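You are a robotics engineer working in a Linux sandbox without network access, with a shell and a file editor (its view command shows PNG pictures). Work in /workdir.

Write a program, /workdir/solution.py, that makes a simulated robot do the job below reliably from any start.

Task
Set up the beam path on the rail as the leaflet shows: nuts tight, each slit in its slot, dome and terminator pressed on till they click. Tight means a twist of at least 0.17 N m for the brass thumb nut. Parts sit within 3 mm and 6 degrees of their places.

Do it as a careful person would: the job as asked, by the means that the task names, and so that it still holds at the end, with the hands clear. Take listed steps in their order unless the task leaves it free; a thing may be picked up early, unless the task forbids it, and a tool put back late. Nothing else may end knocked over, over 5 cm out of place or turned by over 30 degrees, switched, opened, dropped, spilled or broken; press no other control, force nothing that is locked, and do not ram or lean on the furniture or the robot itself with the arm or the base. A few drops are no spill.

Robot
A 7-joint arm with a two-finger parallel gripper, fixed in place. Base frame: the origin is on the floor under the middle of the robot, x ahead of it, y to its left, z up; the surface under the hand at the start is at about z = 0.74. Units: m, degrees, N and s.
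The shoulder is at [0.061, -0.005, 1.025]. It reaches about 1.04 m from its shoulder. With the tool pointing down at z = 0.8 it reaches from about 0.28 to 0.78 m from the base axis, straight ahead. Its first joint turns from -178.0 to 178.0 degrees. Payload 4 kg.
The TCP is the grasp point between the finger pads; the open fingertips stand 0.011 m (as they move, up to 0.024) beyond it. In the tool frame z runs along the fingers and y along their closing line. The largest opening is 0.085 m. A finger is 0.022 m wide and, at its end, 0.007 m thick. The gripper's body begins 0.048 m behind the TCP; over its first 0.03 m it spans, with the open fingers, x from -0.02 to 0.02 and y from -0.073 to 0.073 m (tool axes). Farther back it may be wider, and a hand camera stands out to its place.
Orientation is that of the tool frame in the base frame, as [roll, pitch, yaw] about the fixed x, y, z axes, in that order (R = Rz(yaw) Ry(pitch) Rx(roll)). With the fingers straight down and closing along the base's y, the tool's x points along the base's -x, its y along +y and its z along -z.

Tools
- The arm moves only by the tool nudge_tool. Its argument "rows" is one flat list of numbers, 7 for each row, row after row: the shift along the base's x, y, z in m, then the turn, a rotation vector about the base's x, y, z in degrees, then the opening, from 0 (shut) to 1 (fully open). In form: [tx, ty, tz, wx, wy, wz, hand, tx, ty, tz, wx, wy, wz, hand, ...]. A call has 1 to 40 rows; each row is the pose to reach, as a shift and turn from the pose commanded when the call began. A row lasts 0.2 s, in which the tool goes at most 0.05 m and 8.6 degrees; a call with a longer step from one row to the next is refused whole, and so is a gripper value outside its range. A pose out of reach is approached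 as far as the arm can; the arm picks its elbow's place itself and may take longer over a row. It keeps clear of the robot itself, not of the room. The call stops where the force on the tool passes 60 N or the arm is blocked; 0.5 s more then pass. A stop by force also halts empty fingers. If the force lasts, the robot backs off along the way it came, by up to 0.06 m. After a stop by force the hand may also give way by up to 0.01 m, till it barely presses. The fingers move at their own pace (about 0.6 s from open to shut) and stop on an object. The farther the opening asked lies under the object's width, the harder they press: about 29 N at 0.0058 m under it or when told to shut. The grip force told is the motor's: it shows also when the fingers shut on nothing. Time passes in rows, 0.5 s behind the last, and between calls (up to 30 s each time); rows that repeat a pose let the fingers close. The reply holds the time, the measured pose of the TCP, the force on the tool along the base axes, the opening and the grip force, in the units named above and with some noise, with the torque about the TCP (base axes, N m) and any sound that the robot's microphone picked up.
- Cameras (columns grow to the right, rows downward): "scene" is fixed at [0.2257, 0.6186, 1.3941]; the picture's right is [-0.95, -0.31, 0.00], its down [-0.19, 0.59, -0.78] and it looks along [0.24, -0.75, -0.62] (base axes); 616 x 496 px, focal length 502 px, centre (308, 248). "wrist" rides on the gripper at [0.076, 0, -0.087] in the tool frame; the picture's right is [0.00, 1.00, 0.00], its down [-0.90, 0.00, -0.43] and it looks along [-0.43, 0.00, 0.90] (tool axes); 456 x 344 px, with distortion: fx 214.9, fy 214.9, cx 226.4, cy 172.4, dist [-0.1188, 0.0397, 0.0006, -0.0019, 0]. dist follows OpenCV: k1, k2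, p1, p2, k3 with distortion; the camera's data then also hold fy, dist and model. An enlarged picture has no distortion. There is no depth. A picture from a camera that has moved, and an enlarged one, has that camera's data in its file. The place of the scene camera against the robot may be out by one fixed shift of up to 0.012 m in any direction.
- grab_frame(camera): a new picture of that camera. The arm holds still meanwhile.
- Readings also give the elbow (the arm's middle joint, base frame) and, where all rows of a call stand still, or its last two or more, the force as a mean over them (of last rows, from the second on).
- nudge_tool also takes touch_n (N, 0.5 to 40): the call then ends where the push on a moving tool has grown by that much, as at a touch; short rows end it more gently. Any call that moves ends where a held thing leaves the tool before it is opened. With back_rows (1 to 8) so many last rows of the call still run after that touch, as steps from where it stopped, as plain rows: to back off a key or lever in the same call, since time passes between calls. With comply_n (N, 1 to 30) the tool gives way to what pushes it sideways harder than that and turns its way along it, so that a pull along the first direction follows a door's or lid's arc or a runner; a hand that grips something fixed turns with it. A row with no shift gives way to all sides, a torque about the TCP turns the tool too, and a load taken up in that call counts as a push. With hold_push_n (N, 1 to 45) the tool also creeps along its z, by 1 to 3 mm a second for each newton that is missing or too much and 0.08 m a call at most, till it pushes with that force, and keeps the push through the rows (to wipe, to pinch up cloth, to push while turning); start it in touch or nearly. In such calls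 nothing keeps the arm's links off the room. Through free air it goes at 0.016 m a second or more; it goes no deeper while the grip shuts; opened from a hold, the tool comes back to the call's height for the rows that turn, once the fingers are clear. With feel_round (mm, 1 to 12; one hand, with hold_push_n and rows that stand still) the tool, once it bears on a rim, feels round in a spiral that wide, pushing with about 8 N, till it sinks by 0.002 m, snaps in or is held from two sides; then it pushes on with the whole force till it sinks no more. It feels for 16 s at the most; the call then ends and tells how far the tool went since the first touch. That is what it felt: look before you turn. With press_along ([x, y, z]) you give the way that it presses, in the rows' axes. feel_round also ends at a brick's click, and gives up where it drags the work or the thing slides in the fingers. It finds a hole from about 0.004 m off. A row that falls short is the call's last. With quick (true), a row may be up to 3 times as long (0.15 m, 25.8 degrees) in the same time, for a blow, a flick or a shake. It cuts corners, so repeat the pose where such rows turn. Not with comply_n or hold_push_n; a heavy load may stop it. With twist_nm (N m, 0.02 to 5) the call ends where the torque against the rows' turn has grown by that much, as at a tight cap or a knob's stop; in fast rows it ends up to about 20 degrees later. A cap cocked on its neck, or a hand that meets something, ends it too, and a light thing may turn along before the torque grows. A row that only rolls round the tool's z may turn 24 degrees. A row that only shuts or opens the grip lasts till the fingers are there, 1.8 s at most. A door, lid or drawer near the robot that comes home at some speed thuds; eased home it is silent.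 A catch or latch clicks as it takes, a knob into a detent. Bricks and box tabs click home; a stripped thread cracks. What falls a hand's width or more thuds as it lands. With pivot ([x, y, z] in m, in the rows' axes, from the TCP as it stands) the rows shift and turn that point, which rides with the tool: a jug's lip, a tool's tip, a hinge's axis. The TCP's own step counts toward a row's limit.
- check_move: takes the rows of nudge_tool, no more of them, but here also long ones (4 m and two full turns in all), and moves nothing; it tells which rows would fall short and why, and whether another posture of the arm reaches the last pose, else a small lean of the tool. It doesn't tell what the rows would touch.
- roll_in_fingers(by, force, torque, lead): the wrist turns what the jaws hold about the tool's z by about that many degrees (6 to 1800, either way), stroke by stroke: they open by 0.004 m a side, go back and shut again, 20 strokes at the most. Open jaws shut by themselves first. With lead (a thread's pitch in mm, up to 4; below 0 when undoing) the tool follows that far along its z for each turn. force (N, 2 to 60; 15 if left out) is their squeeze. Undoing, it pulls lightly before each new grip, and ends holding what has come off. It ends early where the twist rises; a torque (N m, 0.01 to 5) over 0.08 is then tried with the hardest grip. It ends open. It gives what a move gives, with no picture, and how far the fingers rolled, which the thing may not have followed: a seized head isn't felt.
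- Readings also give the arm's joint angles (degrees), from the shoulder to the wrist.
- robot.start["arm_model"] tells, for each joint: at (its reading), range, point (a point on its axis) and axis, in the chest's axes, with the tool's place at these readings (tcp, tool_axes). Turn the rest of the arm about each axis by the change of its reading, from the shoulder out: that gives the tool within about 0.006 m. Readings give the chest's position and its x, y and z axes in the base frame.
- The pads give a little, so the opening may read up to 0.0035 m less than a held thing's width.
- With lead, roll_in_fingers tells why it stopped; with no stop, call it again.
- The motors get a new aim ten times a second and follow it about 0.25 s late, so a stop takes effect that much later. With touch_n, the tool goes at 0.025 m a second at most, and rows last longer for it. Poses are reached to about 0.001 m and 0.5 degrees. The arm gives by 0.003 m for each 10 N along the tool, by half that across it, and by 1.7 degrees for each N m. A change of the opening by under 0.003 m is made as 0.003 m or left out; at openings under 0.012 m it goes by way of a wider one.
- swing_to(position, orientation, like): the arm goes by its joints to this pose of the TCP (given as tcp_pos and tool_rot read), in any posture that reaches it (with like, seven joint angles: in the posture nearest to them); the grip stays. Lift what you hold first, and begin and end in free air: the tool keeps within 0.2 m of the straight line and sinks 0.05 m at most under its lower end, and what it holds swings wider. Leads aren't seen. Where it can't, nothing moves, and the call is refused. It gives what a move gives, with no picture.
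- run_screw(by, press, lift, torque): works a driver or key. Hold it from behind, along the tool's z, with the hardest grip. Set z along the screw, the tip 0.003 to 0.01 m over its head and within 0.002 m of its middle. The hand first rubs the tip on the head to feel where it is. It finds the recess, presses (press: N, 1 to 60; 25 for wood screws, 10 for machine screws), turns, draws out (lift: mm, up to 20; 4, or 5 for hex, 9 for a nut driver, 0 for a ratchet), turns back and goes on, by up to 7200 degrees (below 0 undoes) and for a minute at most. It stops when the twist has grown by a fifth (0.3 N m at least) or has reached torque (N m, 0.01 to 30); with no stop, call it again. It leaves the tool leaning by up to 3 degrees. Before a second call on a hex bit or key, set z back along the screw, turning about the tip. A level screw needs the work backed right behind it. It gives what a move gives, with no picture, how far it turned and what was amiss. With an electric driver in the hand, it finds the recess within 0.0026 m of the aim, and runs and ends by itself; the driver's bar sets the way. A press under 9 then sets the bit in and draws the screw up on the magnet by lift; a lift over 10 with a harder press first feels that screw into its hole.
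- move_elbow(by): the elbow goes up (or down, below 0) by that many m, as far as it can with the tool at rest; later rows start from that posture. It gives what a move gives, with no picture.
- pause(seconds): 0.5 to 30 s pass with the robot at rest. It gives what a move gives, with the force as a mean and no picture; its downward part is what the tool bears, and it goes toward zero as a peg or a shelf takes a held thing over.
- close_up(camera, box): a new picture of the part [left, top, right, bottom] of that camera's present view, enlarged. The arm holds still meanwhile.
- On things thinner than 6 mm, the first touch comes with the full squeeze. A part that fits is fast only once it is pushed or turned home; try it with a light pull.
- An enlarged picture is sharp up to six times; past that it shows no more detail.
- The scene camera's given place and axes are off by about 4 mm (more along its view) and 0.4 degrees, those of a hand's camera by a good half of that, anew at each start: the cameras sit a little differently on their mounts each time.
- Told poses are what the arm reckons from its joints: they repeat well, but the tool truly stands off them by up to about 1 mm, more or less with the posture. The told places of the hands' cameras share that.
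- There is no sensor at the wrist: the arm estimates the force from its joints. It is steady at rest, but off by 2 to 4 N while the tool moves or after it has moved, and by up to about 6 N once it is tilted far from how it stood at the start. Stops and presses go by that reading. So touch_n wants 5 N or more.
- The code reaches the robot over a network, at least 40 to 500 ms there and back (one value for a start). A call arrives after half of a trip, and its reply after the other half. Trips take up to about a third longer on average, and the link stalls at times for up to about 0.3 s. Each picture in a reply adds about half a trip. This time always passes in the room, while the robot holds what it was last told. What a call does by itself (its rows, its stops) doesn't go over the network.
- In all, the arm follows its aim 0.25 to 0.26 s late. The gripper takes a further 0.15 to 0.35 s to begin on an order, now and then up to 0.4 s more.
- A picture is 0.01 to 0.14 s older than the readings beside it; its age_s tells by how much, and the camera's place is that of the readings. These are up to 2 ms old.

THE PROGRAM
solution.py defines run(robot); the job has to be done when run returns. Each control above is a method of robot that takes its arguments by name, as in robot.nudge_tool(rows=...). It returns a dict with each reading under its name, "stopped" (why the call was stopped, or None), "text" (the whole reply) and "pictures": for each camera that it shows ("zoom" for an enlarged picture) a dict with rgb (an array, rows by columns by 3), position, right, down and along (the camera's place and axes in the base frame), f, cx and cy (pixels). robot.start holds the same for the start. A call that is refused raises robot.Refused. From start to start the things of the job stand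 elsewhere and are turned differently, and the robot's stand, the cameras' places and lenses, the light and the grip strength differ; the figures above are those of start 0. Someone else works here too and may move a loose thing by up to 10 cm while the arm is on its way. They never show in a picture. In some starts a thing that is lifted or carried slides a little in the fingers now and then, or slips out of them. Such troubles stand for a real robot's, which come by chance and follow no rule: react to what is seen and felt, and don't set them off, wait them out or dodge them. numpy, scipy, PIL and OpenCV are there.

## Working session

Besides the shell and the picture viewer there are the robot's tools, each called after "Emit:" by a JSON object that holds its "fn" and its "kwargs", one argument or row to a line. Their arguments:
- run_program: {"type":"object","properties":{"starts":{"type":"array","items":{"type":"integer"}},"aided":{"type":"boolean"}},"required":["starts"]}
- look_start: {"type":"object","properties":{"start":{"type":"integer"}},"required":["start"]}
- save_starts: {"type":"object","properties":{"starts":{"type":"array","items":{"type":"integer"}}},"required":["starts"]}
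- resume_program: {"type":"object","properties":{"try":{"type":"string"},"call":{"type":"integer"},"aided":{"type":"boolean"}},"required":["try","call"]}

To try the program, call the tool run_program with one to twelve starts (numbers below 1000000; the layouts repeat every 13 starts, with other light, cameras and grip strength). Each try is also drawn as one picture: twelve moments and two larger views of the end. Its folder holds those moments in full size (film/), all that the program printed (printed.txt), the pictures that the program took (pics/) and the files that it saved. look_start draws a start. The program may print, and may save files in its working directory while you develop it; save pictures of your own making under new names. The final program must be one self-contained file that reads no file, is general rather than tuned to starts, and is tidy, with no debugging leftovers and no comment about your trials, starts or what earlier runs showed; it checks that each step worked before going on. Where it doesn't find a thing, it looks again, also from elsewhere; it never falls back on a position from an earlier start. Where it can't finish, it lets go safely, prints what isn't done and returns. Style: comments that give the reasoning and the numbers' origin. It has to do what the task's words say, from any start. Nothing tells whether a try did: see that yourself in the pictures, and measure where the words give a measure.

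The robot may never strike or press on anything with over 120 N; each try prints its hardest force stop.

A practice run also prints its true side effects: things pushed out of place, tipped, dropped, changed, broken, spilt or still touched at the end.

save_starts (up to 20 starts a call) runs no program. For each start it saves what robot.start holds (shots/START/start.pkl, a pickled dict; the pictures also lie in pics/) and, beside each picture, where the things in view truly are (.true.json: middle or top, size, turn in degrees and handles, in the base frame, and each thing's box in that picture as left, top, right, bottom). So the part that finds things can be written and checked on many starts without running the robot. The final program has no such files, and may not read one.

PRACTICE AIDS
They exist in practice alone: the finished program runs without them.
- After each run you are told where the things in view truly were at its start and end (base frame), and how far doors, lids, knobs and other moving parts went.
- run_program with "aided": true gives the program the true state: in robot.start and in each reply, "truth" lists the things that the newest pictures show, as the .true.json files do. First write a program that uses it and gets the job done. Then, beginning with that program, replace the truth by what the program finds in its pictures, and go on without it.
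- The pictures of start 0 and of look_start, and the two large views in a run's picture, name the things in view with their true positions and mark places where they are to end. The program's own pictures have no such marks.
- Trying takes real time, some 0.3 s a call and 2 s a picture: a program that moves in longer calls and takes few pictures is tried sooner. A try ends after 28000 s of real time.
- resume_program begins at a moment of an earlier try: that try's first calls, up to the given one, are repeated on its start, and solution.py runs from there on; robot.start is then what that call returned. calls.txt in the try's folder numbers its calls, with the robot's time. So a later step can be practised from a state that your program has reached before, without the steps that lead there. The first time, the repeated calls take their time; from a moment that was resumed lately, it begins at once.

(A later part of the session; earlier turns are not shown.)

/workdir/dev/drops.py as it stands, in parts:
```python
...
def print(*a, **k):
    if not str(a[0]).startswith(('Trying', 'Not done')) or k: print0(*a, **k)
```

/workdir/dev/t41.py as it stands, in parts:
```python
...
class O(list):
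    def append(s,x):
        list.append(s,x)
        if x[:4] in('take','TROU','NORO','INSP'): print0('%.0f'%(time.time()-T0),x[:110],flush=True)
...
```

```bash
cd /workdir; grep -n "" runs/022_start9/log.txt | sed -n '1,400p' | awk -F'[][]' '{split($2,a," "); if (a[1]>=56 && a[1]<=91) print}' | cut -c1-220 | tail -50; ls runs/022_start9 | head -30
```

```text
30:[59 173s]   candidates [('terminator', 0.28), ('terminator', 0.54)]
31:[59 178s]   candidates [('white', 0.6)]
32:[59 178s] found red 0.642 [ 0.555 -0.475  0.771] tilt 14
33:[59 178s] found blue 0.687 [ 0.521 -0.404  0.766] tilt 53
34:[59 179s] found green 0.637 [ 0.367 -0.487  0.771] tilt 0
35:[59 179s] found purple 0.642 [ 0.566 -0.414  0.763] tilt 0
36:[59 179s] found orange 0.729 [ 0.477 -0.499  0.774] tilt 0
37:[59 179s] found orange 0.66 [ 0.591 -0.524  0.763] tilt 0
38:[59 179s] found powder 0.38 [ 0.36  -0.271  0.748] tilt 1
39:[59 179s] found dome 0.693 [ 0.444 -0.348  0.752] tilt 90
40:[59 179s] found yellow 0.693 [ 0.533 -0.579  0.774] tilt 0
41:[59 179s] found nut 0.715 [ 0.373 -0.559  0.756] tilt 2
42:[59 179s] found nut 0.661 [ 0.508 -0.63   0.75 ] tilt 48
43:[59 179s] found nut 0.643 [ 0.331 -0.467  0.749] tilt 10
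44:[59 179s] found nut 0.61 [ 0.435 -0.627  0.751] tilt 52
45:[59 179s] found terminator 0.542 [ 0.391 -0.429  0.756] tilt 89
46:[59 179s] found white 0.595 [ 0.623 -0.481  0.763] tilt 0
47:[65 218s]   candidates [('powder', 0.62)]
48:[65 218s] found powder 0.622 [ 0.36  -0.271  0.747] tilt 0
49:[65 218s] STATE silver
50:[65 220s] take silver cost 2.51 lean in part 30 lean 30 tip [-0.2  0.  35.4] 44 56
51:[67 228s] confirm silver was 0.541 now 0.436 moved [ 0.4 -0.  -0.3] 0.439
52:[69 233s]   at grasp: touched False [-0.1 -0.   0.4] 0.234 joints [ 14.9  38.8  10.2 115.5 -64.4  40.6 -44.6] force [-1.7 -0.6  0. ]
53:[70 237s]   width 43.9 of 44 force [-4.1  0.1  0.2]
54:[71 239s]   held silver support 0.80 0.80  change in tool [-0.5 -0.8 -0.6] [ 0.1 -0.1  0.1]
55:[74 256s]   held silver support 0.79 0.79  change in tool [ 0.2 -0.  -0.1] [-0.  -0.1 -0. ]
56:[75 257s] rail support 0.641 moved [-5.4  0.1  0.8] 0.342
57:[77 261s]   held silver support 0.82 0.82  change in tool [-0.4 -0.  -0.2] [ 0.1 -0.  -0. ]
58:[78 262s] rail support 0.383 moved [ 2.6  1.1 -0.7] 0.32
59:[79 264s]   lined up [ 0.9  0.6 19.6] joints [-26.5  30.4  32.3 132.5 -37.7  55.8   0. ] force [-1.8 -1.8 -4. ]
60:[80 272s]   touched False off seat [-0.1 -0.1 -6.9] force [-2.7  1.1 -1.7] 
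61:[83 276s] rail support 0.252 moved [-1.   0.4  0.3] 0.0728
62:[83 276s] confirm silver was 0.43 now 0.0399 moved [ 0.2 -0.   0.3] 1.07
63:[90 298s] confirm silver was 0.43 now 0.00699 moved [ 0.3  0.3 -1.2] 1.81
64:[90 299s]     outline silver [0. 0. 1.] 0.0781 [ 0.315 -0.146  0.783]
65:[90 301s]     outline silver [1. 0. 0.] 0.219 [ 0.319 -0.112  0.794]
66:[90 302s]     outline silver [-1.  0.  0.] 0.112 [ 0.318 -0.026  0.791]
67:[90 303s]     outline silver [0.808 0.589 0.   ] 0.118 [ 0.317 -0.081  0.801]
68:[90 305s]     outline silver [-0.808  0.589  0.   ] 0.146 [ 0.319 -0.081  0.801]
69:[90 306s]     outline silver [ 0.    -0.912 -0.41 ] 0.115 [ 0.315 -0.021  0.806]
70:[90 307s]     outline silver [-0. -0. -1.] 0.121 [ 0.317 -0.13   0.786]
71:[90 313s]     leaning silver 0.0205 [ 0.332 -0.088  0.783] [-0.063 -0.945 -0.32 ]
72:[90 316s]     leaning silver 0.0502 [ 0.343 -0.049  0.774] [-0.218  0.11  -0.97 ]
73:[90 320s]     leaning silver 0.0493 [ 0.344 -0.036  0.774] [-0.229  0.109 -0.967]
74:[90 323s]     leaning silver 0.0342 [ 0.331 -0.09   0.788] [-0.118 -0.965 -0.234]
75:[90 323s]   candidates [('silver', 0.22)]
76:[90 323s]   candidates [('silver', 0.22)]
77:[90 323s]   candidates [('silver', 0.22)]
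78:[90 323s] STATE silver
79:[90 323s] hunt silver [ 0.241 -0.072  0.784]
calls.log
calls.pkl
calls.txt
film
film.png
keep.pkl
log.txt
o059_01_found.jpg
o059_02_found.jpg
o059_03_found.jpg
o059_04_found.jpg
o059_05_found.jpg
o059_06_found.jpg
o059_07_found.jpg
o059_08_found.jpg
o059_09_found.jpg
o059_10_found.jpg
o059_11_found.jpg
o059_12_found.jpg
o059_13_found.jpg
o059_14_found.jpg
o059_15_found.jpg
o059_16_found.jpg
o059_17_found.jpg
o059_18_found.jpg
o059_19_found.jpg
o059_20_found.jpg
o065_21_found.jpg
o067_22_confirm.jpg
o071_23_held.jpg
```

```bash
cd /workdir; sed -n '78,95p' runs/022_start9/calls.log | cut -c1-330
```

```text
78 close_up {'camera': 'wrist', 'box': [73.1, 44.0, 384.1, 278.6]} | 
79 nudge_tool {'rows': 1} | clock: 156.9 ; tcp_pos: [0.2552, -0.0835, 0.8331] ; tool_rot: [179.9, 29.7, -90.0] ; force: [-1.8, -1.8, -4.0] ; moment: [0.05, -0.11, -0.06] ; grip_width: 0.0439 ; grasp_force: 40.3 ; joint angles: [-26.5, 30.4, 32.3, 132.5, -37.7, 55.8, 0.0] ; elbow: [0.2501, -0.102, 1.3863] ; joints allow a turn ab
80 nudge_tool {'rows': 23, 'touch_n': 8} | clock: 162.1 ; tcp_pos: [0.2546, -0.0825, 0.8066] ; tool_rot: [179.9, 29.7, -90.0] ; force: [-2.7, 1.1, -1.7] ; moment: [-0.35, -0.35, -0.03] ; grip_width: 0.0439 ; grasp_force: 40.6 ; joint angles: [-28.6, 34.9, 29.8, 133.6, -42.0, 51.8, 4.7] ; elbow: [0.2709, -0.122, 1.368] ; joints a
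81 nudge_tool {'rows': 1} | clock: 163.2 ; tcp_pos: [0.2548, -0.0823, 0.8068] ; tool_rot: [179.9, 29.7, -90.0] ; force: [-3.2, 0.7, 1.9] ; mean force: [-3.1, 0.76, 0.63] ; moment: [-0.29, -0.41, -0.07] ; grip_width: 0.0543 ; grasp_force: 0.1 ; joint angles: [-28.5, 34.9, 29.8, 133.6, -42.0, 51.8, 4.7] ; elbow: [0.2709, -0.122, 1
82 nudge_tool {'rows': 6} | clock: 165.0 ; tcp_pos: [0.2548, -0.0831, 0.8569] ; tool_rot: [179.9, 29.6, -89.9] ; force: [-1.3, -1.2, 0.4] ; moment: [0.06, -0.03, 0.05] ; grip_width: 0.0543 ; grasp_force: 0.1 ; joint angles: [-24.9, 26.2, 33.7, 131.5, -34.1, 59.1, -4.5] ; elbow: [0.229, -0.0859, 1.401] ; joints allow a turn about
83 close_up {'camera': 'wrist', 'box': [104.4, 36.7, 393.6, 254.8]} | 
84 nudge_tool {'rows': 6} | clock: 167.3 ; tcp_pos: [0.2388, -0.1001, 0.9473] ; tool_rot: [-177.6, 13.8, -79.8] ; force: [-2.6, -0.4, -0.9] ; moment: [0.11, -0.39, -0.08] ; grip_width: 0.0852 ; grasp_force: 0.0 ; joint angles: [-10.2, -0.1, 34.8, 129.2, -11.1, 61.4, -28.8] ; elbow: [0.0619, -0.0069, 1.446] ; joints allow a turn 
85 close_up {'camera': 'wrist', 'box': [131.5, 58.1, 325.7, 204.5]} | 
86 nudge_tool {'rows': 34} | clock: 174.9 ; tcp_pos: [0.2627, -0.0538, 0.9463] ; tool_rot: [-176.5, 13.4, 60.3] ; force: [-0.8, -0.1, -0.3] ; moment: [-0.08, -0.06, 0.08] ; grip_width: 0.0852 ; grasp_force: 0.0 ; joint angles: [11.9, 1.2, 12.6, 128.0, 11.2, 60.9, 54.4] ; elbow: [0.0709, -0.003, 1.4451] ; joints allow a turn abou
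87 close_up {'camera': 'wrist', 'box': [130.9, 58.2, 325.7, 205.2]} | 
88 nudge_tool {'rows': 35} | clock: 182.7 ; tcp_pos: [0.2249, -0.0981, 0.9368] ; tool_rot: [-174.0, 7.3, -95.8] ; force: [-1.8, -0.3, 0.6] ; moment: [0.08, -0.2, -0.06] ; grip_width: 0.0852 ; grasp_force: 0.1 ; joint angles: [-13.7, -9.9, 28.1, 138.0, -6.2, 50.3, -50.7] ; elbow: [-0.009, 0.0101, 1.44] ; joints allow a turn about
89 nudge_tool {'rows': 30} | clock: 189.3 ; tcp_pos: [0.1953, -0.1342, 0.9295] ; tool_rot: [152.1, 2.7, 139.5] ; force: [-2.6, 1.2, -1.1] ; moment: [-0.05, -0.27, -0.05] ; grip_width: 0.0852 ; grasp_force: 0.1 ; joint angles: [-39.0, 5.3, 47.7, 136.4, -27.7, 62.8, -114.8] ; elbow: [0.0893, -0.033, 1.4431] ; joints allow a turn a
90 close_up {'camera': 'wrist', 'box': [131.0, 57.2, 326.1, 204.4]} | 
91 nudge_tool {'rows': 4} | clock: 216.4 ; tcp_pos: [0.144, -0.1509, 1.0009] ; tool_rot: [152.2, 2.4, 139.4] ; force: [-2.0, -1.4, -1.8] ; moment: [0.2, -0.31, 0.08] ; grip_width: 0.0852 ; grasp_force: 0.1 ; joint angles: [-41.8, -4.2, 50.5, 125.6, -15.9, 78.3, -122.2] ; elbow: [0.0361, 0.0113, 1.4451] ; joints allow a turn abou
92 close_up {'camera': 'wrist', 'box': [115.9, 37.0, 250.4, 138.4]} | 
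93 close_up {'camera': 'wrist', 'box': [110.1, 121.0, 254.7, 230.1]} | 
94 close_up {'camera': 'wrist', 'box': [206.3, 37.2, 340.4, 138.4]} | 
95 close_up {'camera': 'wrist', 'box': [202.1, 121.2, 346.2, 229.9]} | 
```

```bash
cd /workdir; ls runs/022_start9 | grep -E "o0(7[1-9]|8[0-9])"; cat dev/t33.py | head -30; grep -n "def sheet" -A16 dev/off.py dev/dev.py | head -40; head -8 runs/022_start9/log.txt | cut -c1-300
```

```text
o071_23_held.jpg
o074_24_held.jpg
o075_25_over.jpg
o077_26_held.jpg
o078_27_over.jpg
o083_28_confirm.jpg
exec(open('/workdir/dev/off.py').read())
def crop(v,t,others,c,label,half=.045,S=300):
    im=overlay(v,[t] if t else [],others,2);q=(v.project(c)*2).astype(int);h=int(half/v.pixel_size(c)*2)
    im=cv2.copyMakeBorder(im,h,h,h,h,0);q=np.clip(q,0,v.size*2);im=cv2.resize(im[q[1]:q[1]+2*h,q[0]:q[0]+2*h],(S,S),interpolation=cv2.INTER_AREA)
    cv2.putText(im,label,(3,12),0,.4,(0,255,255),1);return im
def stock(name):
    out=[]
    for n,T,l in pickle.load(open(f'/tmp/off/stock_{name}.pkl','rb')): out.append(Thing(n,SHAPES[n],T));out[-1].likeness=l
    return out
if __name__=='__main__':
  ims=[]
  for L in range(13):
    ns=[n for n in BENCH if n.startswith('L%02d'%L)];S=[stock(n) for n in ns]
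    for k in('nut','dome','terminator'): print(L,k,[[(int(angle_between(t.T[:3,2],UP)),round(t.likeness,2)) for t in sorted(s,key=lambda t:t.centre[0]) if t.name==k] for s in S][-1])
    for n,s in zip(ns[:-1],S):
        for t in S[-1]:
            o=[u for u in s if u.name==t.name]
            if not o: continue
            u=min(o,key=lambda u:np.linalg.norm(u.centre-t.centre));d=np.linalg.norm(u.centre-t.centre)/MM;a=angle_between(u.T[:3,2],t.T[:3,2])
            if d>2.5 or a>5:
                print('   differs',n,t.name,round(d,1),round(a),round(u.likeness,2),round(t.likeness,2))
                if t.name in SMALL:
                    _,V,_,fx=load_bench(n);vs=closest_views(V,t.centre,.03);ims+=[crop(v,u if d<30 else t,fx[:3]+s,t.centre,f'{n} {t.name}',.03,220) for v in vs]+[np.zeros((9,9,3),np.uint8)]*(3-len(vs))
  sheet(ims,6)
dev/dev.py:19:def sheet(ims, cols, out='/workdir/pics/m.png'):
dev/dev.py-20-    h = max(i.shape[0] for i in ims); w = max(i.shape[1] for i in ims); M = np.zeros((-(-len(ims) // cols) * h, cols * w, 3), np.uint8)
dev/dev.py-21-    for k, i in enumerate(ims): M[k // cols * h:k // cols * h + i.shape[0], k % cols * w:k % cols * w + i.shape[1]] = i
dev/dev.py-22-    cv2.imwrite(out, M)
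dev/dev.py-23-class Recorder:
dev/dev.py-24-    def __init__(s, robot):
dev/dev.py-25-        s.robot, s.start, s.Refused = robot, robot.start, robot.Refused
dev/dev.py-26-        s.f = open('calls.pkl', 'ab'); _pickle.dump(('start', {}, robot.start), s.f); s.f.flush()
dev/dev.py-27-    def __getattr__(s, name):
dev/dev.py-28-        def call(**a):
dev/dev.py-29-            try: r = getattr(s.robot, name)(**a)
dev/dev.py-30-            except s.Refused as e:
dev/dev.py-31-                log('REFUSED', name, e); _pickle.dump((name, a, str(e)), s.f); s.f.flush(); raise
dev/dev.py-32-            _LOG['calls'] += 1; _pickle.dump((name, a, r), s.f); s.f.flush()
dev/dev.py-33-            with open('calls.log', 'a') as f:
dev/dev.py-34-                print(_LOG['calls'], name, {k: (len(v) // 7 if k == 'rows' else np.round(v, 3).tolist() if not isinstance(v, str) else v) for k, v in a.items()}, '|', r.get('text', '').replace('\n', ' ; ') if name not in ('close_up', 'grab_frame') else '', file=f)
dev/dev.py-35-            return r
[17 50s] overview [('rail', 0.29, array([ 0.253, -0.179]), -90), ('tray', 0.5, array([ 0.448, -0.519]), -1), ('mat', 0.24, array([0.514, 0.174]), -3), ('leaflet', 0.63, array([ 0.745, -0.286]), 10)]
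[59 110s] mount [-3.1 -2.4  3.9] [0.108 0.067 0.134]
[59 112s]     outline teal [0. 0. 1.] 0.551 [0.599 0.213 0.773]
[59 112s]   candidates [('teal', 0.55)]
[59 114s]     outline silver [0. 0. 1.] 0.541 [0.45  0.221 0.772]
[59 114s]   candidates [('silver', 0.54)]
[59 117s]     outline detector [0. 0. 1.] 0.442 [0.594 0.109 0.784]
[59 117s]   candidates [('detector', 0.44)]
```

```bash
cd /workdir; python3 -c "
import cv2,numpy as np
d='runs/022_start9/'
ims=[cv2.imread(d+f) for f in ['o075_25_over.jpg','o078_27_over.jpg','o083_28_confirm.jpg']]
import glob
f=sorted(glob.glob(d+'film/*'));print(f[:3])
ims.append(cv2.imread(f[0]))
ims=[cv2.resize(i,(760,574)) for i in ims]
cv2.imwrite('pics/m.png',np.vstack([np.hstack(ims[:2]),np.hstack(ims[2:])]))"; ls shots/9 2>/dev/null; cat shots/9/pics/*scene.true.json 2>/dev/null | head -c 1500
```

```text
['runs/022_start9/film/00_0s.png', 'runs/022_start9/film/01_32s.png', 'runs/022_start9/film/02_55s.png']
pics
start.pkl
{"time_s": 0.0, "things": [{"name": "alignment rail", "centre": [0.54, -0.17, 0.788], "size": [0.435, 0.125, 0.097], "yaw": -90.0, "tilt": 0, "foot_top_z": [0.74, 0.837], "box": [143, 173, 332, 309]}, {"name": "silver slit holder", "centre": [0.45, 0.221, 0.772], "size": [0.096, 0.11, 0.048], "yaw": -93.0, "tilt": 0, "foot_top_z": [0.748, 0.796], "box": [84, 363, 140, 416]}, {"name": "sample stage", "centre": [0.453, 0.118, 0.762], "size": [0.047, 0.128, 0.029], "yaw": -93.0, "tilt": 0, "foot_top_z": [0.748, 0.777], "box": [137, 331, 154, 363]}, {"name": "teal slit holder", "centre": [0.599, 0.213, 0.772], "size": [0.096, 0.11, 0.048], "yaw": -93.0, "tilt": 0, "foot_top_z": [0.748, 0.796], "box": [49, 304, 105, 357]}, {"name": "strip detector", "centre": [0.594, 0.109, 0.783], "size": [0.046, 0.11, 0.07], "yaw":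 -93.0, "tilt": 0, "foot_top_z": [0.748, 0.818], "box": [100, 283, 143, 330]}, {"name": "brass scatter screen", "centre": [0.539, 0.164, 0.774], "size": [0.01, 0.067, 0.05], "yaw": -93.0, "tilt": 2, "foot_top_z": [0.748, 0.8], "box": [102, 325, 123, 353]}, {"name": "orange foil cassette", "centre": [0.591, -0.524, 0.763], "size": [0.016, 0.03, 0.046], "yaw": -5.0, "tilt": 0, "foot_top_z": [0.74, 0.786], "box": [339, 133, 355, 152]}, {"name": "red divergence slit", "centre": [0.555, -0.475, 0.77], "size": [0.009, 0.03, 0.046], "yaw": 0.0, "tilt": 15, "foot_top_z": [0.747, 0.794], "box": [334, 157, 349, 170]}, {"name": "yellow beam mask", "centre": [0.533, -0.58, 0.774],
```

View /workdir/pics/m.png

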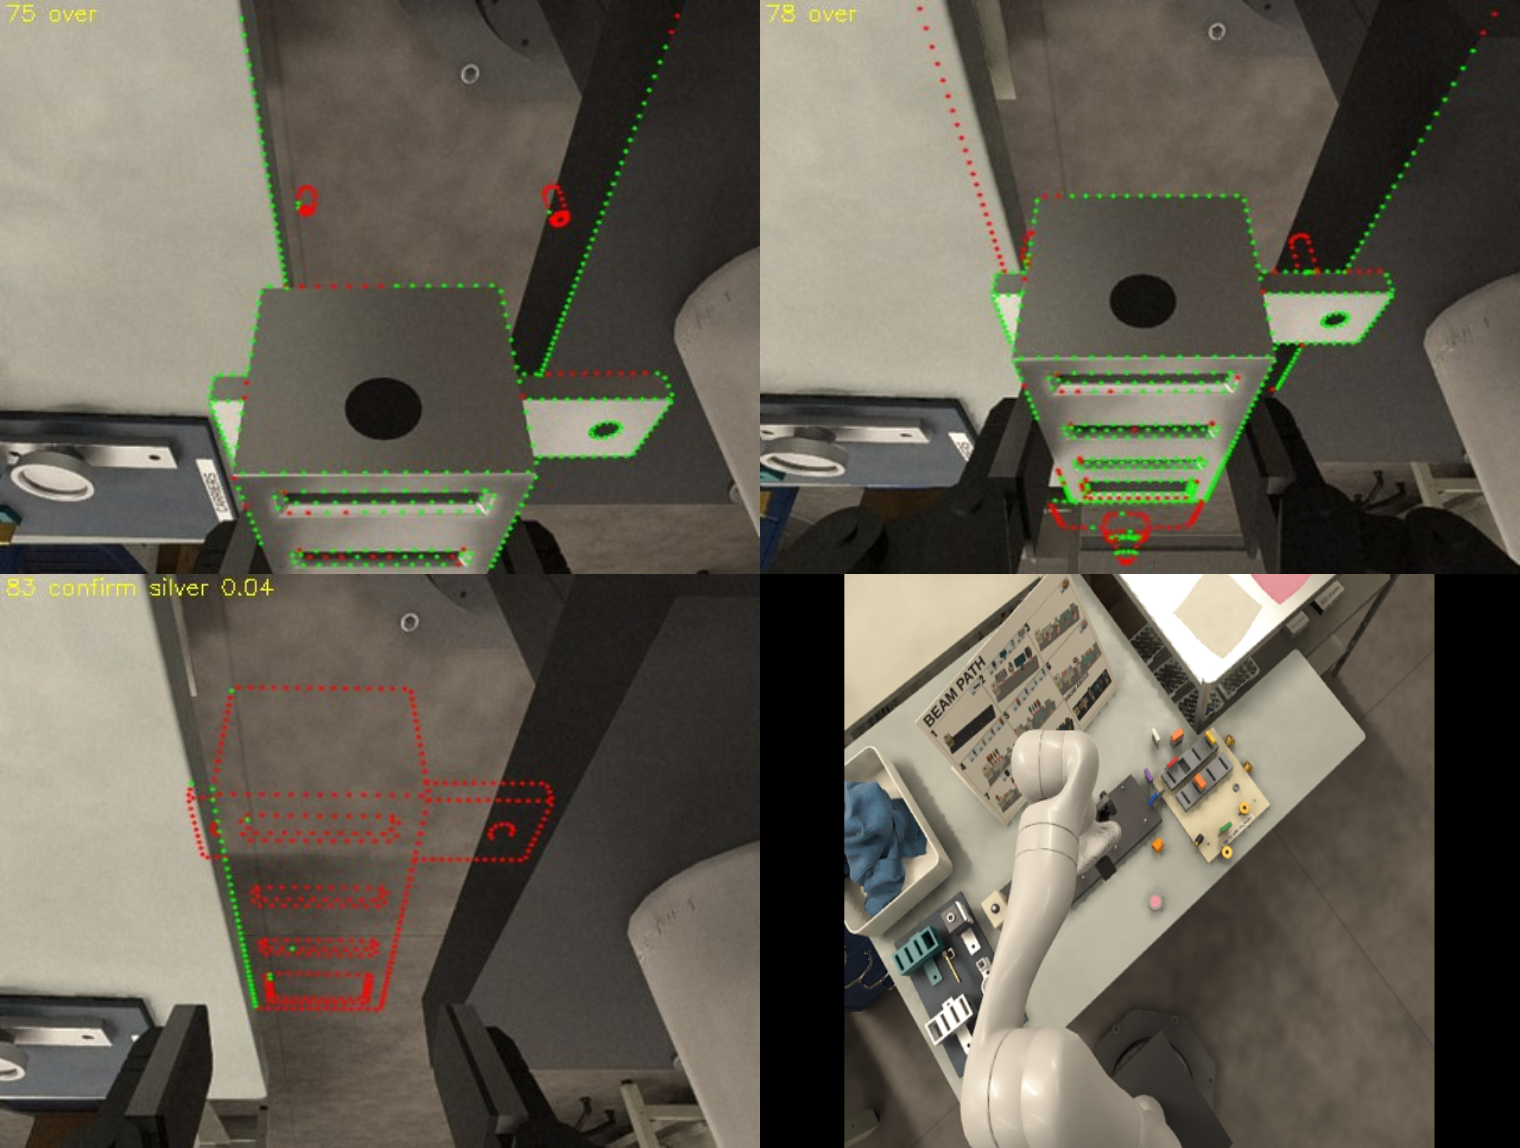

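```bash
cd /workdir; cat dev/src/d_find.py
```

```text
# ------------------------------------------------------------------ finding the small parts

# The colour that gives each kind of part away; the slits are named after theirs.
MARK = {"nut": "brass", "powder": "pink", "dome": "amber", "terminator": "dark"}


def level_picture(view, image, xs, ys, z):
    """An image of the view, redrawn as a map of the level z (rows along y, columns along x)."""
    T = view.T
    K = np.array([[view.f, 0, view.c[0]], [0, view.f, view.c[1]], [0, 0, 1]])
    grid = np.c_[[xs[1] - xs[0], 0, 0], [0, ys[1] - ys[0], 0], np.array([xs[0], ys[0], z]) - T[:3, 3]]
    H = K @ T[:3, :3].T @ grid
    level = cv2.warpPerspective(image, H, (len(xs), len(ys)), flags=cv2.INTER_LINEAR | cv2.WARP_INVERSE_MAP)
    level[H[2, 0] * np.arange(len(xs)) + H[2, 1] * np.arange(len(ys))[:, None] + H[2, 2] < 0.02] = 0
    return level


def by_station(views):
    groups = {}
    for view in views:
        groups.setdefault(id(view.shift), []).append(view)
    return list(groups.values())


class Votes:
    """A grid of points over the table, each with how well the stations agree on its colour."""

    def __init__(self, views, low, high, step=2.5 * MM):
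        self.stations, self.step = by_station(views), step
        self.xs, self.ys = (np.arange(low[i], high[i], step) for i in (0, 1))
        self.zs = np.arange(low[2], high[2], 2 * step)
        self.points = np.stack(np.meshgrid(self.zs, self.ys, self.xs, indexing="ij")[::-1], -1)
        self.seen_by = self._sum("clear")

    def _sum(self, colour):
        return np.array([sum(np.max([level_picture(v, v.colour(colour), self.xs, self.ys, z) for v in group], 0)
                             for group in self.stations) for z in self.zs])

    def peaks(self, colour, known):
        """The separate spots of a colour that lie in none of the known things, the best first."""
        # Squaring favours what all stations agree on over the streak that one leaves along its rays.
        votes = (self._sum(colour) / np.maximum(self.seen_by, 2)) ** 2
        for thing in known:
            near = (votes > 0.02) & (np.linalg.norm(self.points - thing.centre, axis=-1) < thing.shape.radius + 0.004)
            votes[near] *= thing.distance(self.points[near]) > 1.5 * MM
        blobs = ndimage.gaussian_filter(votes, (0.8, 1.6, 1.6), mode="constant")
        if colour in ("dark", "white"):     # the floor and the leaflet have these too, but in sheets
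            blobs -= 1.2 * ndimage.gaussian_filter(votes, (0.8, 6, 6), mode="nearest")
        while blobs.max() > 0.04:
            spot = self.points.reshape(-1, 3)[blobs.argmax()]
            near = np.nonzero(np.linalg.norm(self.points - spot, axis=-1) < 0.025)
            points = self.points[near]
            blobs[near] *= np.linalg.norm(points - spot, axis=1) > 0.017
            for _ in range(3):
                spot = np.average(points, 0, votes[near] * (np.linalg.norm(points - spot, axis=1) < 0.014) + 1e-9)
            yield spot


def directions(count):
    """Evenly spread unit vectors, from straight up to straight down."""
    z = np.linspace(1, -1, count)
    a = np.arange(count) * np.pi * (3 - 5 ** 0.5)
    return np.c_[np.sqrt(1 - z * z) * np.cos(a), np.sqrt(1 - z * z) * np.sin(a), z]


@functools.cache
def symmetries(kind):
    """The turns after which a part looks, and fits, the same."""
    count = 24 if SHAPES[kind].round else 2 if kind in WINDOWS else 1
    return np.array([flat_pose(0, 0, 0, 360 * k / count) for k in range(count)])


@functools.cache
def attitudes(kind):
    """All the ways that a part may lie, some 15 degrees apart."""
    rolls = [turn(UP, a) for a in range(0, 360 // len(symmetries(kind)), 15)]
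    return np.array([rotation_between(UP, d) @ roll for d in directions(180) for roll in rolls])


def closest_views(views, point, radius):
    """From each station the picture that shows the most round a point; the sharper one if several do."""
    best = []
    for group in by_station(views):
        def merit(view):
            room = np.minimum(view.project(point), view.size - view.project(point)).min() * view.pixel_size(point)
            return min(room, radius) - view.pixel_size(point)
        view = max(group, key=merit)
        if view.inside(view.project(point)):
            best.append(view)
    return best


def colour_match(thing, views, others):
    """How well the colours of a thing's surface show in the pictures."""
    shape, got, asked = thing.shape, 0.0, 1e-6
    for colour in set(shape.skin_colours):
        index = np.flatnonzero(shape.skin_colours == colour)
        stride = 1 + len(index) // 80
        points, normals = apply(thing.T, shape.skin[index[::stride]]), shape.skin_normals[index[::stride]] @ thing.T[:3, :3].T
        for view in views:
            pixels = view.project(points)
            weight = np.maximum(np.sum(normals * unit(view.eye - points), 1), 0) * stride * (0.15 if colour == "grey" else 1)
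            weight *= view.clear[view.cells(pixels)] & view.inside(pixels, 0) & ~hidden_by(others, points, view.eye, 0.5 * MM)
            got, asked = got + weight @ view.colour_map(colour)[view.cells(pixels)] / 255, asked + weight.sum()
    return got / asked


def clearance(shape, poses, others):
    """How far (m) each pose stays off the table and other things; below 0, how deep it lies in them."""
    points = apply_each(poses, shape.feelers).reshape(-1, 3)
    gaps = [points[:, 2] - TABLE] + [other.shape.gaps(other.local(points), 5 * MM) for other in others]
    return np.min(gaps, 0).reshape(len(poses), -1).min(1)


def neighbours_of(thing, others):
    return [o for o in others if o is not thing and o.distance(thing.centre[None])[0] < thing.shape.radius + 0.06]


def likeness(thing, views, others):
    """0 to 1: how well edges and colours together bear a pose out."""
    others = neighbours_of(thing, others)
    support, length = edge_support(thing, views, others, 0.45 * MM)
    sunk = min(clearance(thing.shape, thing.T[None], others)[0], 0)
    return float(support * colour_match(thing, views, others) * length / (length + 30) * np.exp(-(sunk / 0.005) ** 2))


def drawn(weights, count):
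    """Indices of so many samples, drawn evenly by their weights, and the weight that each stands for."""
    total = np.cumsum(weights)
    return np.searchsorted(total, (np.arange(count) + 0.5) / count * total[-1]), total[-1] / count


ASPECTS = directions(300)


@functools.cache
def aspects(shape):
    """What shows from each of the ASPECTS: edge samples and their length (mm), surface samples and their area."""
    rows = []
    for way in ASPECTS:
        eye = shape.centre + 0.25 * way
        edges, _ = shape.visible_edges(eye)
        points, across = shape.points[edges] / MM, np.cross(shape.tangents[edges], way)
        length, across = shape.length[edges] * np.linalg.norm(across, axis=1) + 1e-6, unit(across)
        # Edges that fall together in the picture share the credit for the one line that shows there.
        aside, along = (points @ axes.T - np.sum(points * axes, 1) for axes in (across, np.cross(across, way)))
        crowd = np.sum(np.exp(-aside ** 2 / 1.5) * np.maximum(1 - np.abs(along) / length, 0) * (across @ across.T) ** 8, 1)
        some, length = drawn(length / np.maximum(crowd, 1), 72)
        rows.append((edges[some], length, *drawn(np.maximum(shape.skin_normals @ way, 0) * shape.skin_areas * ~shape.hides(shape.skin, eye), 48)))
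    return [np.array(column) for column in zip(*rows)]


class Sight:
    """One view's say on many poses of a shape round a spot, with the known things in the way."""

    def __init__(self, shape, view, spot, others):
        self.shape, self.view, self.scale = shape, view, view.pixel_size(spot)
        colours, self.colour_of = np.unique(shape.skin_colours, return_inverse=True)
        self.colour_maps, self.plain = np.array([view.colour_map(colour) for colour in colours]), shape.skin_colours == "grey"
        self.depth, step = np.full(view.clear.shape, 9.0, np.float32), math.ceil(MM / self.scale)
        low, high = (np.clip(view.project(spot) + side * 1.8 * shape.radius / self.scale, 0, view.size).astype(int) for side in (-1, 1))
        pixels = np.stack(np.meshgrid(*(np.arange(a, b, step) + (step - 1) / 2 for a, b in zip(low, high))), -1)
        rays, part = view.rays(pixels.reshape(-1, 2)), self.depth[low[1]:high[1], low[0]:high[0]]
        for other in others:
            depth = (other.cast(view.eye, rays) * (rays @ view.T[:3, 2]) + 2 * MM).reshape(pixels.shape[:2])
            np.minimum(part, depth.repeat(step, 0).repeat(step, 1)[:part.shape[0], :part.shape[1]], out=part)
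        self.depth *= cv2.erode(np.uint8(view.clear), np.ones((5, 5), np.uint8), borderValue=0)

    def _looked_up(self, points):
        cells = self.view.cells(points[..., :2] / points[..., 2:] * self.view.f + self.view.c)
        return cells, points[..., 2] < self.depth[cells]

    def merit(self, poses, blur):
        """The mm of edge that show, less a toll on all that should; 3 mm² of the right colour count as one more."""
        shape, poses = self.shape, inverse(self.view.T) @ poses
        nearest = np.argmin((apply_each(poses, shape.centre[None]) @ poses[:, :3, :3])[:, 0] @ ASPECTS.T, 1)
        edges, length, skin, area = (column[nearest] for column in aspects(shape))
        points, tangents = apply_each(poses, shape.points[edges]), shape.tangents[edges] @ poses[:, :3, :3].transpose(0, 2, 1)
        cells, shown = self._looked_up(points)
        ways = way_of(tangents[..., :2] - points[..., :2] * tangents[..., 2:] / points[..., 2:])
        merit = length * np.sum(shown * (self.view.edge_maps(blur * MM / self.scale)[(ways, *cells)] / 100 - 0.15), 1)
        cells, shown = self._looked_up(apply_each(poses, shape.skin[skin]))
        fits = self.colour_maps[(self.colour_of[skin], *cells)] / 255
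        fits = np.where(self.plain[skin], (fits - 1) / 2, fits - 0.5)       # grey is everywhere, so it earns nothing
        return merit + 0.3 * area * np.sum(shown * fits, 1)


def mark_of(kind):
    """The middle of a part's telling colour."""
    return SHAPES[kind].skin[SHAPES[kind].skin_colours == MARK.get(kind, kind)].mean(0)


def distinct(poses, scores, kind, most, degrees):
    """The best of the poses that differ by some degrees, or by as much in their place."""
    kept, least, shape = [], math.cos(math.radians(degrees)), SHAPES[kind]
    middles = apply_each(poses, shape.centre[None])[:, 0]
    for k in np.argsort(-scores):
        same = (poses[kept, :3, 2] @ poses[k, :3, 2] > least) & ((poses[kept, :3, 0] @ (poses[k] @ symmetries(kind))[:, :3, 0].T).max(1) > least)
        if not (same & (np.linalg.norm(middles[kept] - middles[k], axis=1) < math.radians(degrees) * shape.radius)).any():
            kept.append(k)
            if len(kept) == most:
                break
    return poses[kept]


def best_pose(kind, spot, views, others, guesses=(), vague=False):
    """The part whose telling colour lies at a spot, or whose middle lies vaguely there, in its likeliest pose."""
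    shape = SHAPES[kind]
    mark, views = shape.centre if vague else mark_of(kind), closest_views(views, spot, max(shape.radius, 0.03))
    others = [o for o in others if o.distance(spot[None])[0] < shape.radius + 0.055]
    sights = [Sight(shape, view, spot, others) for view in views]
    resting = np.array([flat_pose(0, 0, TABLE, yaw) @ rest for rest, _ in rests(kind) for yaw in range(0, 360, 10)])
    ups = (resting[::36, None] @ symmetries(kind))[..., 2, :3].reshape(-1, 3)        # which way is up in a part that rests

    def merit(poses, blur):
        """Beside what the pictures say: a part neither sinks into things nor floats, and mostly lies on one of its faces."""
        if len(poses) > 4000:
            return np.r_[merit(poses[:4000], blur), merit(poses[4000:], blur)]
        gap, up = clearance(shape, poses, others) / MM, poses[:, 2, :3]
        tipped = np.degrees(np.abs(np.arcsin(up[:, 2:].clip(-1, 1)) - np.arcsin(ups[:, 2].clip(-1, 1))) if shape.round
                            else np.arccos((up @ ups.T).clip(-1, 1))).min(1)
        return (sum(sight.merit(poses, blur) for sight in sights) * 3 / max(len(sights), 1)
                - 12 / blur * np.maximum(-gap - 0.7, 0) - 6 * np.clip(gap - 1, 0, 4) + 15 / (1 + (tipped / 4) ** 2))

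    # The spot's height is its least certain side, so resting poses are also tried on the table, behind it from each view.
    R = np.concatenate([attitudes(kind), resting[:, :3, :3]])
    poses, marks = [pose(spot - R @ mark, R), np.reshape(guesses, (-1, 4, 4))], apply_each(resting, mark[None])[:, 0]
    for view in views:
        poses.append(pose(view.on_level(view.project(spot), marks[:, 2:]) - marks, np.tile(np.eye(3), (len(marks), 1, 1))) @ resting)
    poses, scatter = np.concatenate(poses), Tether(Thing(kind, shape, np.eye(4)), 1.5, min(6, 0.19 / shape.radius), pose(mark)).scatter
    if vague:
        rng, coarse = np.random.default_rng(0), max(shape.radius / 0.016, 1.6)
        poses = poses[rng.integers(len(poses), size=round(8e5 * shape.radius))]
        poses[:, :3, 3] += rng.normal(size=(len(poses), 3)) * 0.17 * shape.radius
        poses = distinct(poses, merit(poses, 1.5 * coarse), kind, 150, 12)
        poses, _ = climb(merit, poses, scatter, [(size * coarse, coarse) for size in (0.8, 0.6, 0.4, 0.4)])
    stages = (1, 1.6), (1, 1.6), (0.7, 1.6), (0.7, 0.8), (0.5, 0.8), (0.5, 0.8), (0.35, 0.8), (0.3, 0.5), (0.2, 0.5)
    poses, scores = climb(merit, distinct(poses, merit(poses, 2.5), kind, 20, 20), scatter, stages)
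    found = [Thing(kind, shape, T) for T in distinct(poses, scores, kind, 4, 10)]
    for thing in found:
        fit([Tether(thing, 1, 4)], views, (0.8, 0.5), others, most=200)
    thing = found[merit(np.array([thing.T for thing in found]), 0.5).argmax()]
    fit([Tether(thing, 1, 4)], views, (0.6, 0.4), others)
    thing.likeness = likeness(thing, views, others)
    return thing


# ------------------------------------------------------------------ finding what stands upright

class Maps:
    """The pictures redrawn as maps of levels over the table, in which templates are slid about."""

    def __init__(self, views, low, high, step):
        self.stations, self.step = by_station(views), step
        self.xs, self.ys = (np.arange(low[i], high[i], step) for i in (0, 1))
        self.smooth, self.maps = {}, {}

    def _drawn(self, group, image_of, z):
        """One station's pictures on one level, and where they show anything."""
        drawn, shown = 0, np.zeros((len(self.ys), len(self.xs)), np.float32)
        for view in sorted(group, key=lambda v: v.f):
            clear = level_picture(view, view.colour("clear"), self.xs, self.ys, z) > 0.99
            level = level_picture(view, image_of(view), self.xs, self.ys, z)
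            drawn, shown = np.where(clear.reshape(clear.shape + (1,) * (level.ndim - 2)), level, drawn), np.maximum(shown, clear)
        return drawn, cv2.erode(shown, np.ones((3, 3)))

    def _smooth(self, view):
        if view not in self.smooth:
            sigma = max(0.35 * self.step * view.f / (view.eye[2] - TABLE), 0.3)
            self.smooth[view] = cv2.GaussianBlur(view.rgb.astype(np.float32), (0, 0), sigma)
        return self.smooth[view]

    def _edges(self, level):
        strength, shares, _ = edge_ways(*(cv2.Sobel(level, cv2.CV_32F, *d, scale=0.125) for d in ((1, 0), (0, 1))))
        return saturate(strength / 1.5) * np.array(shares)

    def get(self, what, level):
        """The map (in percent) of a colour or of "edges" at a level (counted in steps); 20 where nothing is seen."""
        if (what, level) not in self.maps:
            total, count = 0.2 * 0.1, 0.1
            for group in self.stations:
                image_of = self._smooth if what == "edges" else lambda view: view.colour(what)
                drawn, shown = self._drawn(group, image_of, TABLE + level * self.step)
                total, count = total + shown * (self._edges(drawn) if what == "edges" else drawn), count + shown
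            self.maps[what, level] = np.uint8(100 * total / count + 0.5)
        return self.maps[what, level]

    def search(self, shape, z, others, facing):
        """The three best poses of a shape standing clear of others at height z, by its level edges and its top's colours.
        If it is known to be facing the robot, its x points away from there."""
        eye = shape.centre + [0, 0, 5.0]
        edges, _ = shape.visible_edges(eye)
        edges = edges[np.abs(shape.tangents[edges, 2]) < 0.9]
        rng = np.random.default_rng(0)
        edges = rng.choice(edges, min(110, len(edges)), False, shape.length[edges] / shape.length[edges].sum())
        top = np.flatnonzero((shape.skin_normals[:, 2] > 0.4) & ~shape.hides(shape.skin, eye))
        top = rng.choice(top, min(50, len(top)), False)
        points = np.vstack([shape.points[edges], shape.skin[top]])
        levels = np.round((points[:, 2] + z - TABLE) / self.step).astype(int)
        pad = int(np.abs(points).max() * 1.5 / self.step) + 2
        kinds = ["edges"] * len(edges) + list(shape.skin_colours[top])
        maps = {key: np.pad(m, [(0, 0)] * (m.ndim - 2) + [(pad, pad)] * 2, constant_values=20)
                for key in set(zip(kinds, levels)) for m in [self.get(*key)]}
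        rows, columns = len(self.ys), len(self.xs)
        best, best_yaw = np.zeros((rows, columns), np.float32), np.zeros((rows, columns))
        for yaw in np.linspace(0, 360, int(np.clip(4.5 * shape.radius / self.step, 60, 150)), endpoint=False):
            offsets = np.round(points @ turn(UP, yaw).T / self.step).astype(int) + pad
            ways = way_of(shape.tangents[edges] @ turn(UP, yaw).T)
            sums = np.zeros((2, rows, columns), np.uint16)
            for k, (i, j, _) in enumerate(offsets):
                layer = maps[kinds[k], levels[k]]
                sums[int(k >= len(edges))] += (layer[ways[k]] if k < len(edges) else layer)[j:j + rows, i:i + columns]
            score = sums[0] / np.float32(len(edges)) * (sums[1] / np.float32(len(top)) + 10)
            if facing:
                score *= np.abs(wrapped(np.degrees(np.arctan2(self.ys[:, None], self.xs)) - yaw)) < 75
            best_yaw[score > best] = yaw
            best = np.maximum(best, score)
        peaks = np.argwhere(best == cv2.dilate(best, np.ones((7, 7))))
        peaks = sorted(peaks, key=lambda peak: -best[tuple(peak)])[:40]
        poses = np.array([flat_pose(self.xs[i], self.ys[j], z, best_yaw[j, i]) for j, i in peaks])
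        return poses[clearance(shape, poses, others) > -2.2 * self.step][:3]


def find_upright(kind, maps, views, heights, others, tilt=0.01, rest=np.eye(4), model=None):
    """A thing at its likeliest places, the best first, standing (or lying as rest says) at one of these heights."""
    model = model or SHAPES[kind]
    shape, results = Shape.joined([(model, rest)]), []
    facing = kind in ("leaflet", "mat")     # their writing is meant to be read from the robot's side
    for z in heights:
        for T in maps.search(shape, z, others, facing):
            for flip in (0,) if model.round or facing else (0, 180):        # outlines are often alike after half a turn
                thing = Thing(kind, model, T @ pose(shape.centre) @ flat_pose(0, 0, 0, flip) @ pose(-shape.centre) @ rest)
                near = closest_views(views, thing.centre, shape.radius) or views
                fit([Tether(thing, (10, 10, tilt), (tilt, tilt, 5))], near, np.array([1.5, 1, 0.6, 0.4]) * maps.step / MM, others, most=250)
                thing.likeness = likeness(thing, near, others)
                results.append(thing)
    return sorted(results, key=lambda thing: -thing.likeness) or [Thing(kind, model, np.eye(4))]


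def find_by_outline(kind, maps, views, others):
    """A part standing on the bench, a tray or the rail; or else fallen over there; or else leaning on something."""
    found, enough = [], 0.3 if kind == "screen" else 0.43 if kind in STATIONS else 0.6
    for rest in [np.eye(4)] + [rest for rest, _ in rests(kind) if rest[2, 2] < 0.99]:
        thing, *worse = find_upright(kind, maps, views, TABLE + np.array([8, 0, RAIL_HEIGHT]) * MM, others, 3, rest)
        near = closest_views(views, thing.centre, thing.shape.radius) or views
        fit([Tether(thing, 2, 3)], near, (1.2, 0.8, 0.6, 0.45), others)
        thing.likeness = likeness(thing, near, others)
        log("    outline", kind, rest[2, :3], thing.likeness, thing.centre)  # dev
        if thing.likeness > enough:
            return thing
        found += [thing] + worse
    seeds = []
    for thing in sorted(found, key=lambda t: -t.likeness):
        if thing.likeness and len(seeds) < 4 and all(np.linalg.norm(thing.centre - seed) > 0.35 * thing.shape.radius for seed in seeds):
            seeds.append(thing.centre)
            found.append(best_pose(kind, thing.centre, views, others, vague=True))
            log("    leaning", kind, found[-1].likeness, found[-1].centre, found[-1].T[2, :3])  # dev
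            if found[-1].likeness > enough + 0.05:
                break
    return max(found, key=lambda thing: thing.likeness)


@functools.cache
def rests(kind):
    """The ways that a part can rest on the level z = 0, with the angle that would tip it: the most upright first."""
    shape, found = SHAPES[kind], {}
    weights = [ConvexHull(corners).volume for _, corners in shape.solids]
    middle = np.average([(corners.min(0) + corners.max(0)) / 2 for _, corners in shape.solids], 0, weights)
    for plane in np.unique(ConvexHull(shape.corners).equations.round(5), axis=0):
        R = rotation_between(plane[:3], -UP)
        corners = (shape.corners - middle) @ R.T
        height = -corners[:, 2].min()
        face = corners[corners[:, 2] < 0.05 * MM - height, :2]
        margin = -ConvexHull(face, qhull_options="QJ").equations[:, 2].max() if len(face) > 2 else 0
        way = tuple(np.round([plane[2]] if shape.round else [plane[2], *np.abs(plane[:2])] if kind in WINDOWS else plane[:3], 1))
        if margin > 0.04 * height and way not in found:
            found[way] = pose(height * UP - R @ middle, R), np.degrees(np.arctan2(margin, height))
    return sorted(found.values(), key=lambda rest: -rest[0][2, 2])
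```

```bash
cd /workdir; cat dev/t45.py; cat dev/t42.py; cat dev/t46.py; cat dev/t49.py; cat dev/off.py
```

```text
# overview candidates on recorded runs
exec(open('/workdir/dev/off.py').read())
def first_calls(run,n):
    out=[];f=open(glob.glob(f'/workdir/runs/{run}*')[0]+'/calls.pkl','rb')
    while len(out)<n: out.append(pickle.load(f))
    return out
def overview_views(run):
    global calls
    calls=lambda run:first_calls(run,20)
    V,eyes=views_of(run,kinds=('grab_frame',));eyes.mount.table_colour=table_colour(V);return V
if __name__=='__main__':
  for run in sys.argv[1:]:
    V=overview_views(run);maps,found=Maps(V,(-0.6,-1.05),(1.1,1.05),6*MM),[]
    print(run,len(V))
    for kind in ('rail','tray','mat','leaflet'):
        c=find_upright(kind,maps,V,[TABLE+RAIL_HEIGHT*MM*(kind=='rail')],found);found.append(c[0])
        print('  ',kind,[(round(t.likeness,2),t.T[:2,3].round(3).tolist(),round(heading(t.T[:3,0]))) for t in c[:4]])
    if len(sys.argv)==2: sheet([overlay(v,found) for v in V],3)
exec(open('/workdir/dev/t33.py').read().split("if __name__")[0])
def scene(run,state,first,last):
    d=pickle.load(open(glob.glob(f'/workdir/runs/{run}*')[0]+f'/state{state:03d}.pkl','rb'));m=Mount(2.3*MM,.25);m.error,m.table_colour=d['mount']
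    V=[v for v in views_of(run,m)[0] if first<=v.k<=last]
    class Rb: start=calls(run)[0][2]
    b=Bench(Arm(Rb));b.eyes.mount=m
    def ts(L):
        out=[Thing(n,SHAPES[n],T) for n,T,_ in L]
        for t,x in zip(out,L): t.likeness=x[2]
        return out
    b.rail,b.tray,b.mat=ts(d['fixed']);b.furniture,b.loose,b.mounted,b.last_seen,b.bare_table=ts(d['furniture']),ts(d['loose']),ts(d['mounted']),{t.name:t for t in ts(d['last'])},d['bare']
    return b,V
if __name__=='__main__':
    b,V=scene('019_start59',496,497,548);c=np.array([.566,.09,.766])
    ims=[crop(v,None,[],c,str(v.k),.04,220) for W in([v for v in V if v.k<=512],[v for v in V if v.k>542]) for v in closest_views(W,c,.03)]
    sheet(ims,6)
__name__='x';exec(open('/workdir/dev/t45.py').read())
for run in sys.argv[1:]:
    V=overview_views(run);maps,found=Maps(V,(-0.6,-1.05),(1.1,1.05),6*MM),[]
    print(run,len(V),V[0].mount.table_colour)
    for kind in ('rail','tray','mat','leaflet'):
        c=find_upright(kind,maps,V,[TABLE+RAIL_HEIGHT*MM*(kind=='rail')],found);found.append(c[0]);t=c[0];near=closest_views(V,t.centre,t.shape.radius)
        rival=next((o for o in c if np.linalg.norm(o.centre-t.centre)>.01 or apart(o.T,t.T)[1]>10),None)
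        print('   %-8s %.2f'%(kind,t.likeness),t.T[:2,3].round(3),round(heading(t.T[:3,0])),'edges %.2f colour %.2f'%(edge_support(t,near,found[:-1],.45*MM)[0],colour_match(t,near,found[:-1])),'rival',rival and (round(rival.likeness,2),mm(rival.centre-t.centre)[:2].tolist(),round(apart(rival.T,t.T)[1])))
    m=found[2];px=[]
    for v in V:
        p=apply(m.T,m.shape.skin[(m.shape.skin_colours=='navy')&(m.shape.skin_normals[:,2]>.9)]);q=v.project(p);ok=v.inside(q,5)&v.clear[v.cells(q)]
        px.append(cv2.GaussianBlur(v.rgb.astype(np.float32),(0,0),.9)[v.cells(q[ok])]*np.float32([.6,.62,.61]/v.mount.table_colour))
    h=cv2.cvtColor(np.vstack(px)[None].astype(np.float32),cv2.COLOR_RGB2HSV)[0];h=h[h[:,2]<.33];print('     mat hsv',np.percentile(h,[15,50,85],axis=0).T.round(2).tolist())
exec(open('/workdir/dev/off.py').read())
def job_at(run,state):
    class Rb:
        start=pickle.load(open(glob.glob(f'/workdir/runs/{run}*')[0]+'/calls.pkl','rb'))[2]
    return load_state(Rb,glob.glob(f'/workdir/runs/{run}*')[0]+f'/state{state:03d}.pkl')
def kept(run):
    f=open(glob.glob(f'/workdir/runs/{run}*')[0]+'/keep.pkl','rb');out=[]
    while True:
        try: out.append(pickle.load(f))
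        except EOFError: return out
if __name__=='__main__':
    job=job_at('020_start57',481);b=job.bench;seat=job.seats[-1];b.loose=[]
    for k in kept('020_start57'):
        if k['call'] in(488,500,536):
            for T in(k['start'],k['fitted']):
                held=Thing('terminator',SHAPES['terminator'],T);goals=job.seat_pose(seat)@symmetries('terminator');tools=goals@inverse(T)
                aw=awkwardness(tools[None],np.array([k['opening']]))[0];around=Surroundings(b,held)
                print(k['call'],[(i,round(aw[i],1),round(around.firm.gap(hand_at(tools[i],k['opening']),.005)/MM,1),round(around.firm.gap(hand_at(tools[i],k['opening']+6),.005)/MM,1)) for i in np.argsort(aw)[:7]].__repr__().replace('np.float64','').replace('np.int64',''))
# offline helpers: exec the sources and dev hooks
import sys,glob,json,os,pickle,time
for _f in sorted(glob.glob('/workdir/dev/src/*.py'))+['/workdir/dev/dev.py']: exec(compile(open(_f).read(),_f,'exec'))
os.makedirs('/tmp/off',exist_ok=True);_LOG['dir']='/tmp/off'
def calls(run):
    out=[];f=open(glob.glob(f'/workdir/runs/{run}*')[0]+'/calls.pkl','rb')
    while True:
        try: out.append(pickle.load(f))
        except EOFError: return out
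class Replay:
    class Refused(Exception): pass
    class End(BaseException): pass
    def __init__(s,run,at=0):
        s.c=calls(run);s.start=s.c[0][2];s.k=at
    def __getattr__(s,name):
        def call(**a):
            s.k+=1
            if s.k>=len(s.c): raise s.End('end of record')
            n,b,r=s.c[s.k]
            if n!=name: raise s.End(f'call {s.k}: recorded {n}, asked {name}')
            if isinstance(r,str): raise s.Refused(r)
            _LOG['calls']+=1
            return r
        return call
def views_of(run,mount=None,kinds=('grab_frame','close_up')):
    rb=Replay(run);arm=Arm(rb);eyes=Eyes(arm);V=[]
    if mount: eyes.mount=mount
    for k,(n,a,r) in enumerate(rb.c[1:],1):
        if isinstance(r,str): continue
        if 'tcp_pos' in r: arm._read(r)
        if n in kinds:
            v=eyes._view(list(r['pictures'].values())[0]);v.k=k;v.tool=arm.tool;V.append(v)
    return V,eyes
NAMES={'orange foil':'orange','red div':'red','yellow beam':'yellow','blue guard':'blue','green rec':'green','white beta':'white','purple att':'purple','pink powder':'powder','brass thumb':'nut',
       'silver slit':'silver','sample stage':'stage','teal slit':'teal','strip det':'detector','brass scatter':'screen','alignment rail':'rail'}
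def truth(L):
    """(kind, centre, yaw, tilt) of what the true files list for a layout"""
    out=[]
    for f in sorted(glob.glob(f'/workdir/shots/{L%13}/pics/*true.json')+glob.glob(f'/workdir/shots/{L%13+13}/pics/*true.json')):
        d=json.load(open(f));d=d if isinstance(d,list) else d.get('things',d)
        for t in d:
            k=[v for n,v in NAMES.items() if t['name'].startswith(n)]
            if k and 'centre' in t and not any(o[0]==k[0] and np.linalg.norm(o[1]-t['centre'])<0.004 for o in out): out.append((k[0],np.array(t['centre']),t.get('yaw',0),t.get('tilt',0)))
    return out
def pack(views):
    ids=[id(v.shift) for v in views]
    return [dict(rgb=v.rgb,f=v.f,cx=v.c[0]+.5,cy=v.c[1]+.5,position=v.told[:3,3],right=v.told[:3,0],down=v.told[:3,1],along=v.told[:3,2],station=ids.index(id(v.shift)),shift=v.shift,hand=v.hand[0].T) for v in views]
def unpack(pics,mount):
    sh={};return [View(p,mount,[hand_at(p['hand'],85,True)],sh.setdefault(p['station'],p['shift'].copy())) for p in pics]
def load_bench(name):
    d=pickle.load(open(f'/workdir/dev/bench/{name}.pkl','rb'));m=Mount(2.3*MM,.25);m.error,m.table_colour=d['mount']
    return d['L'],unpack(d['small'],m),unpack(d['large'],m),[Thing(n,SHAPES[n],T) for n,T in d['fixed']]
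BENCH=sorted(os.path.basename(f)[:-4] for f in glob.glob('/workdir/dev/bench/*.pkl'))
```

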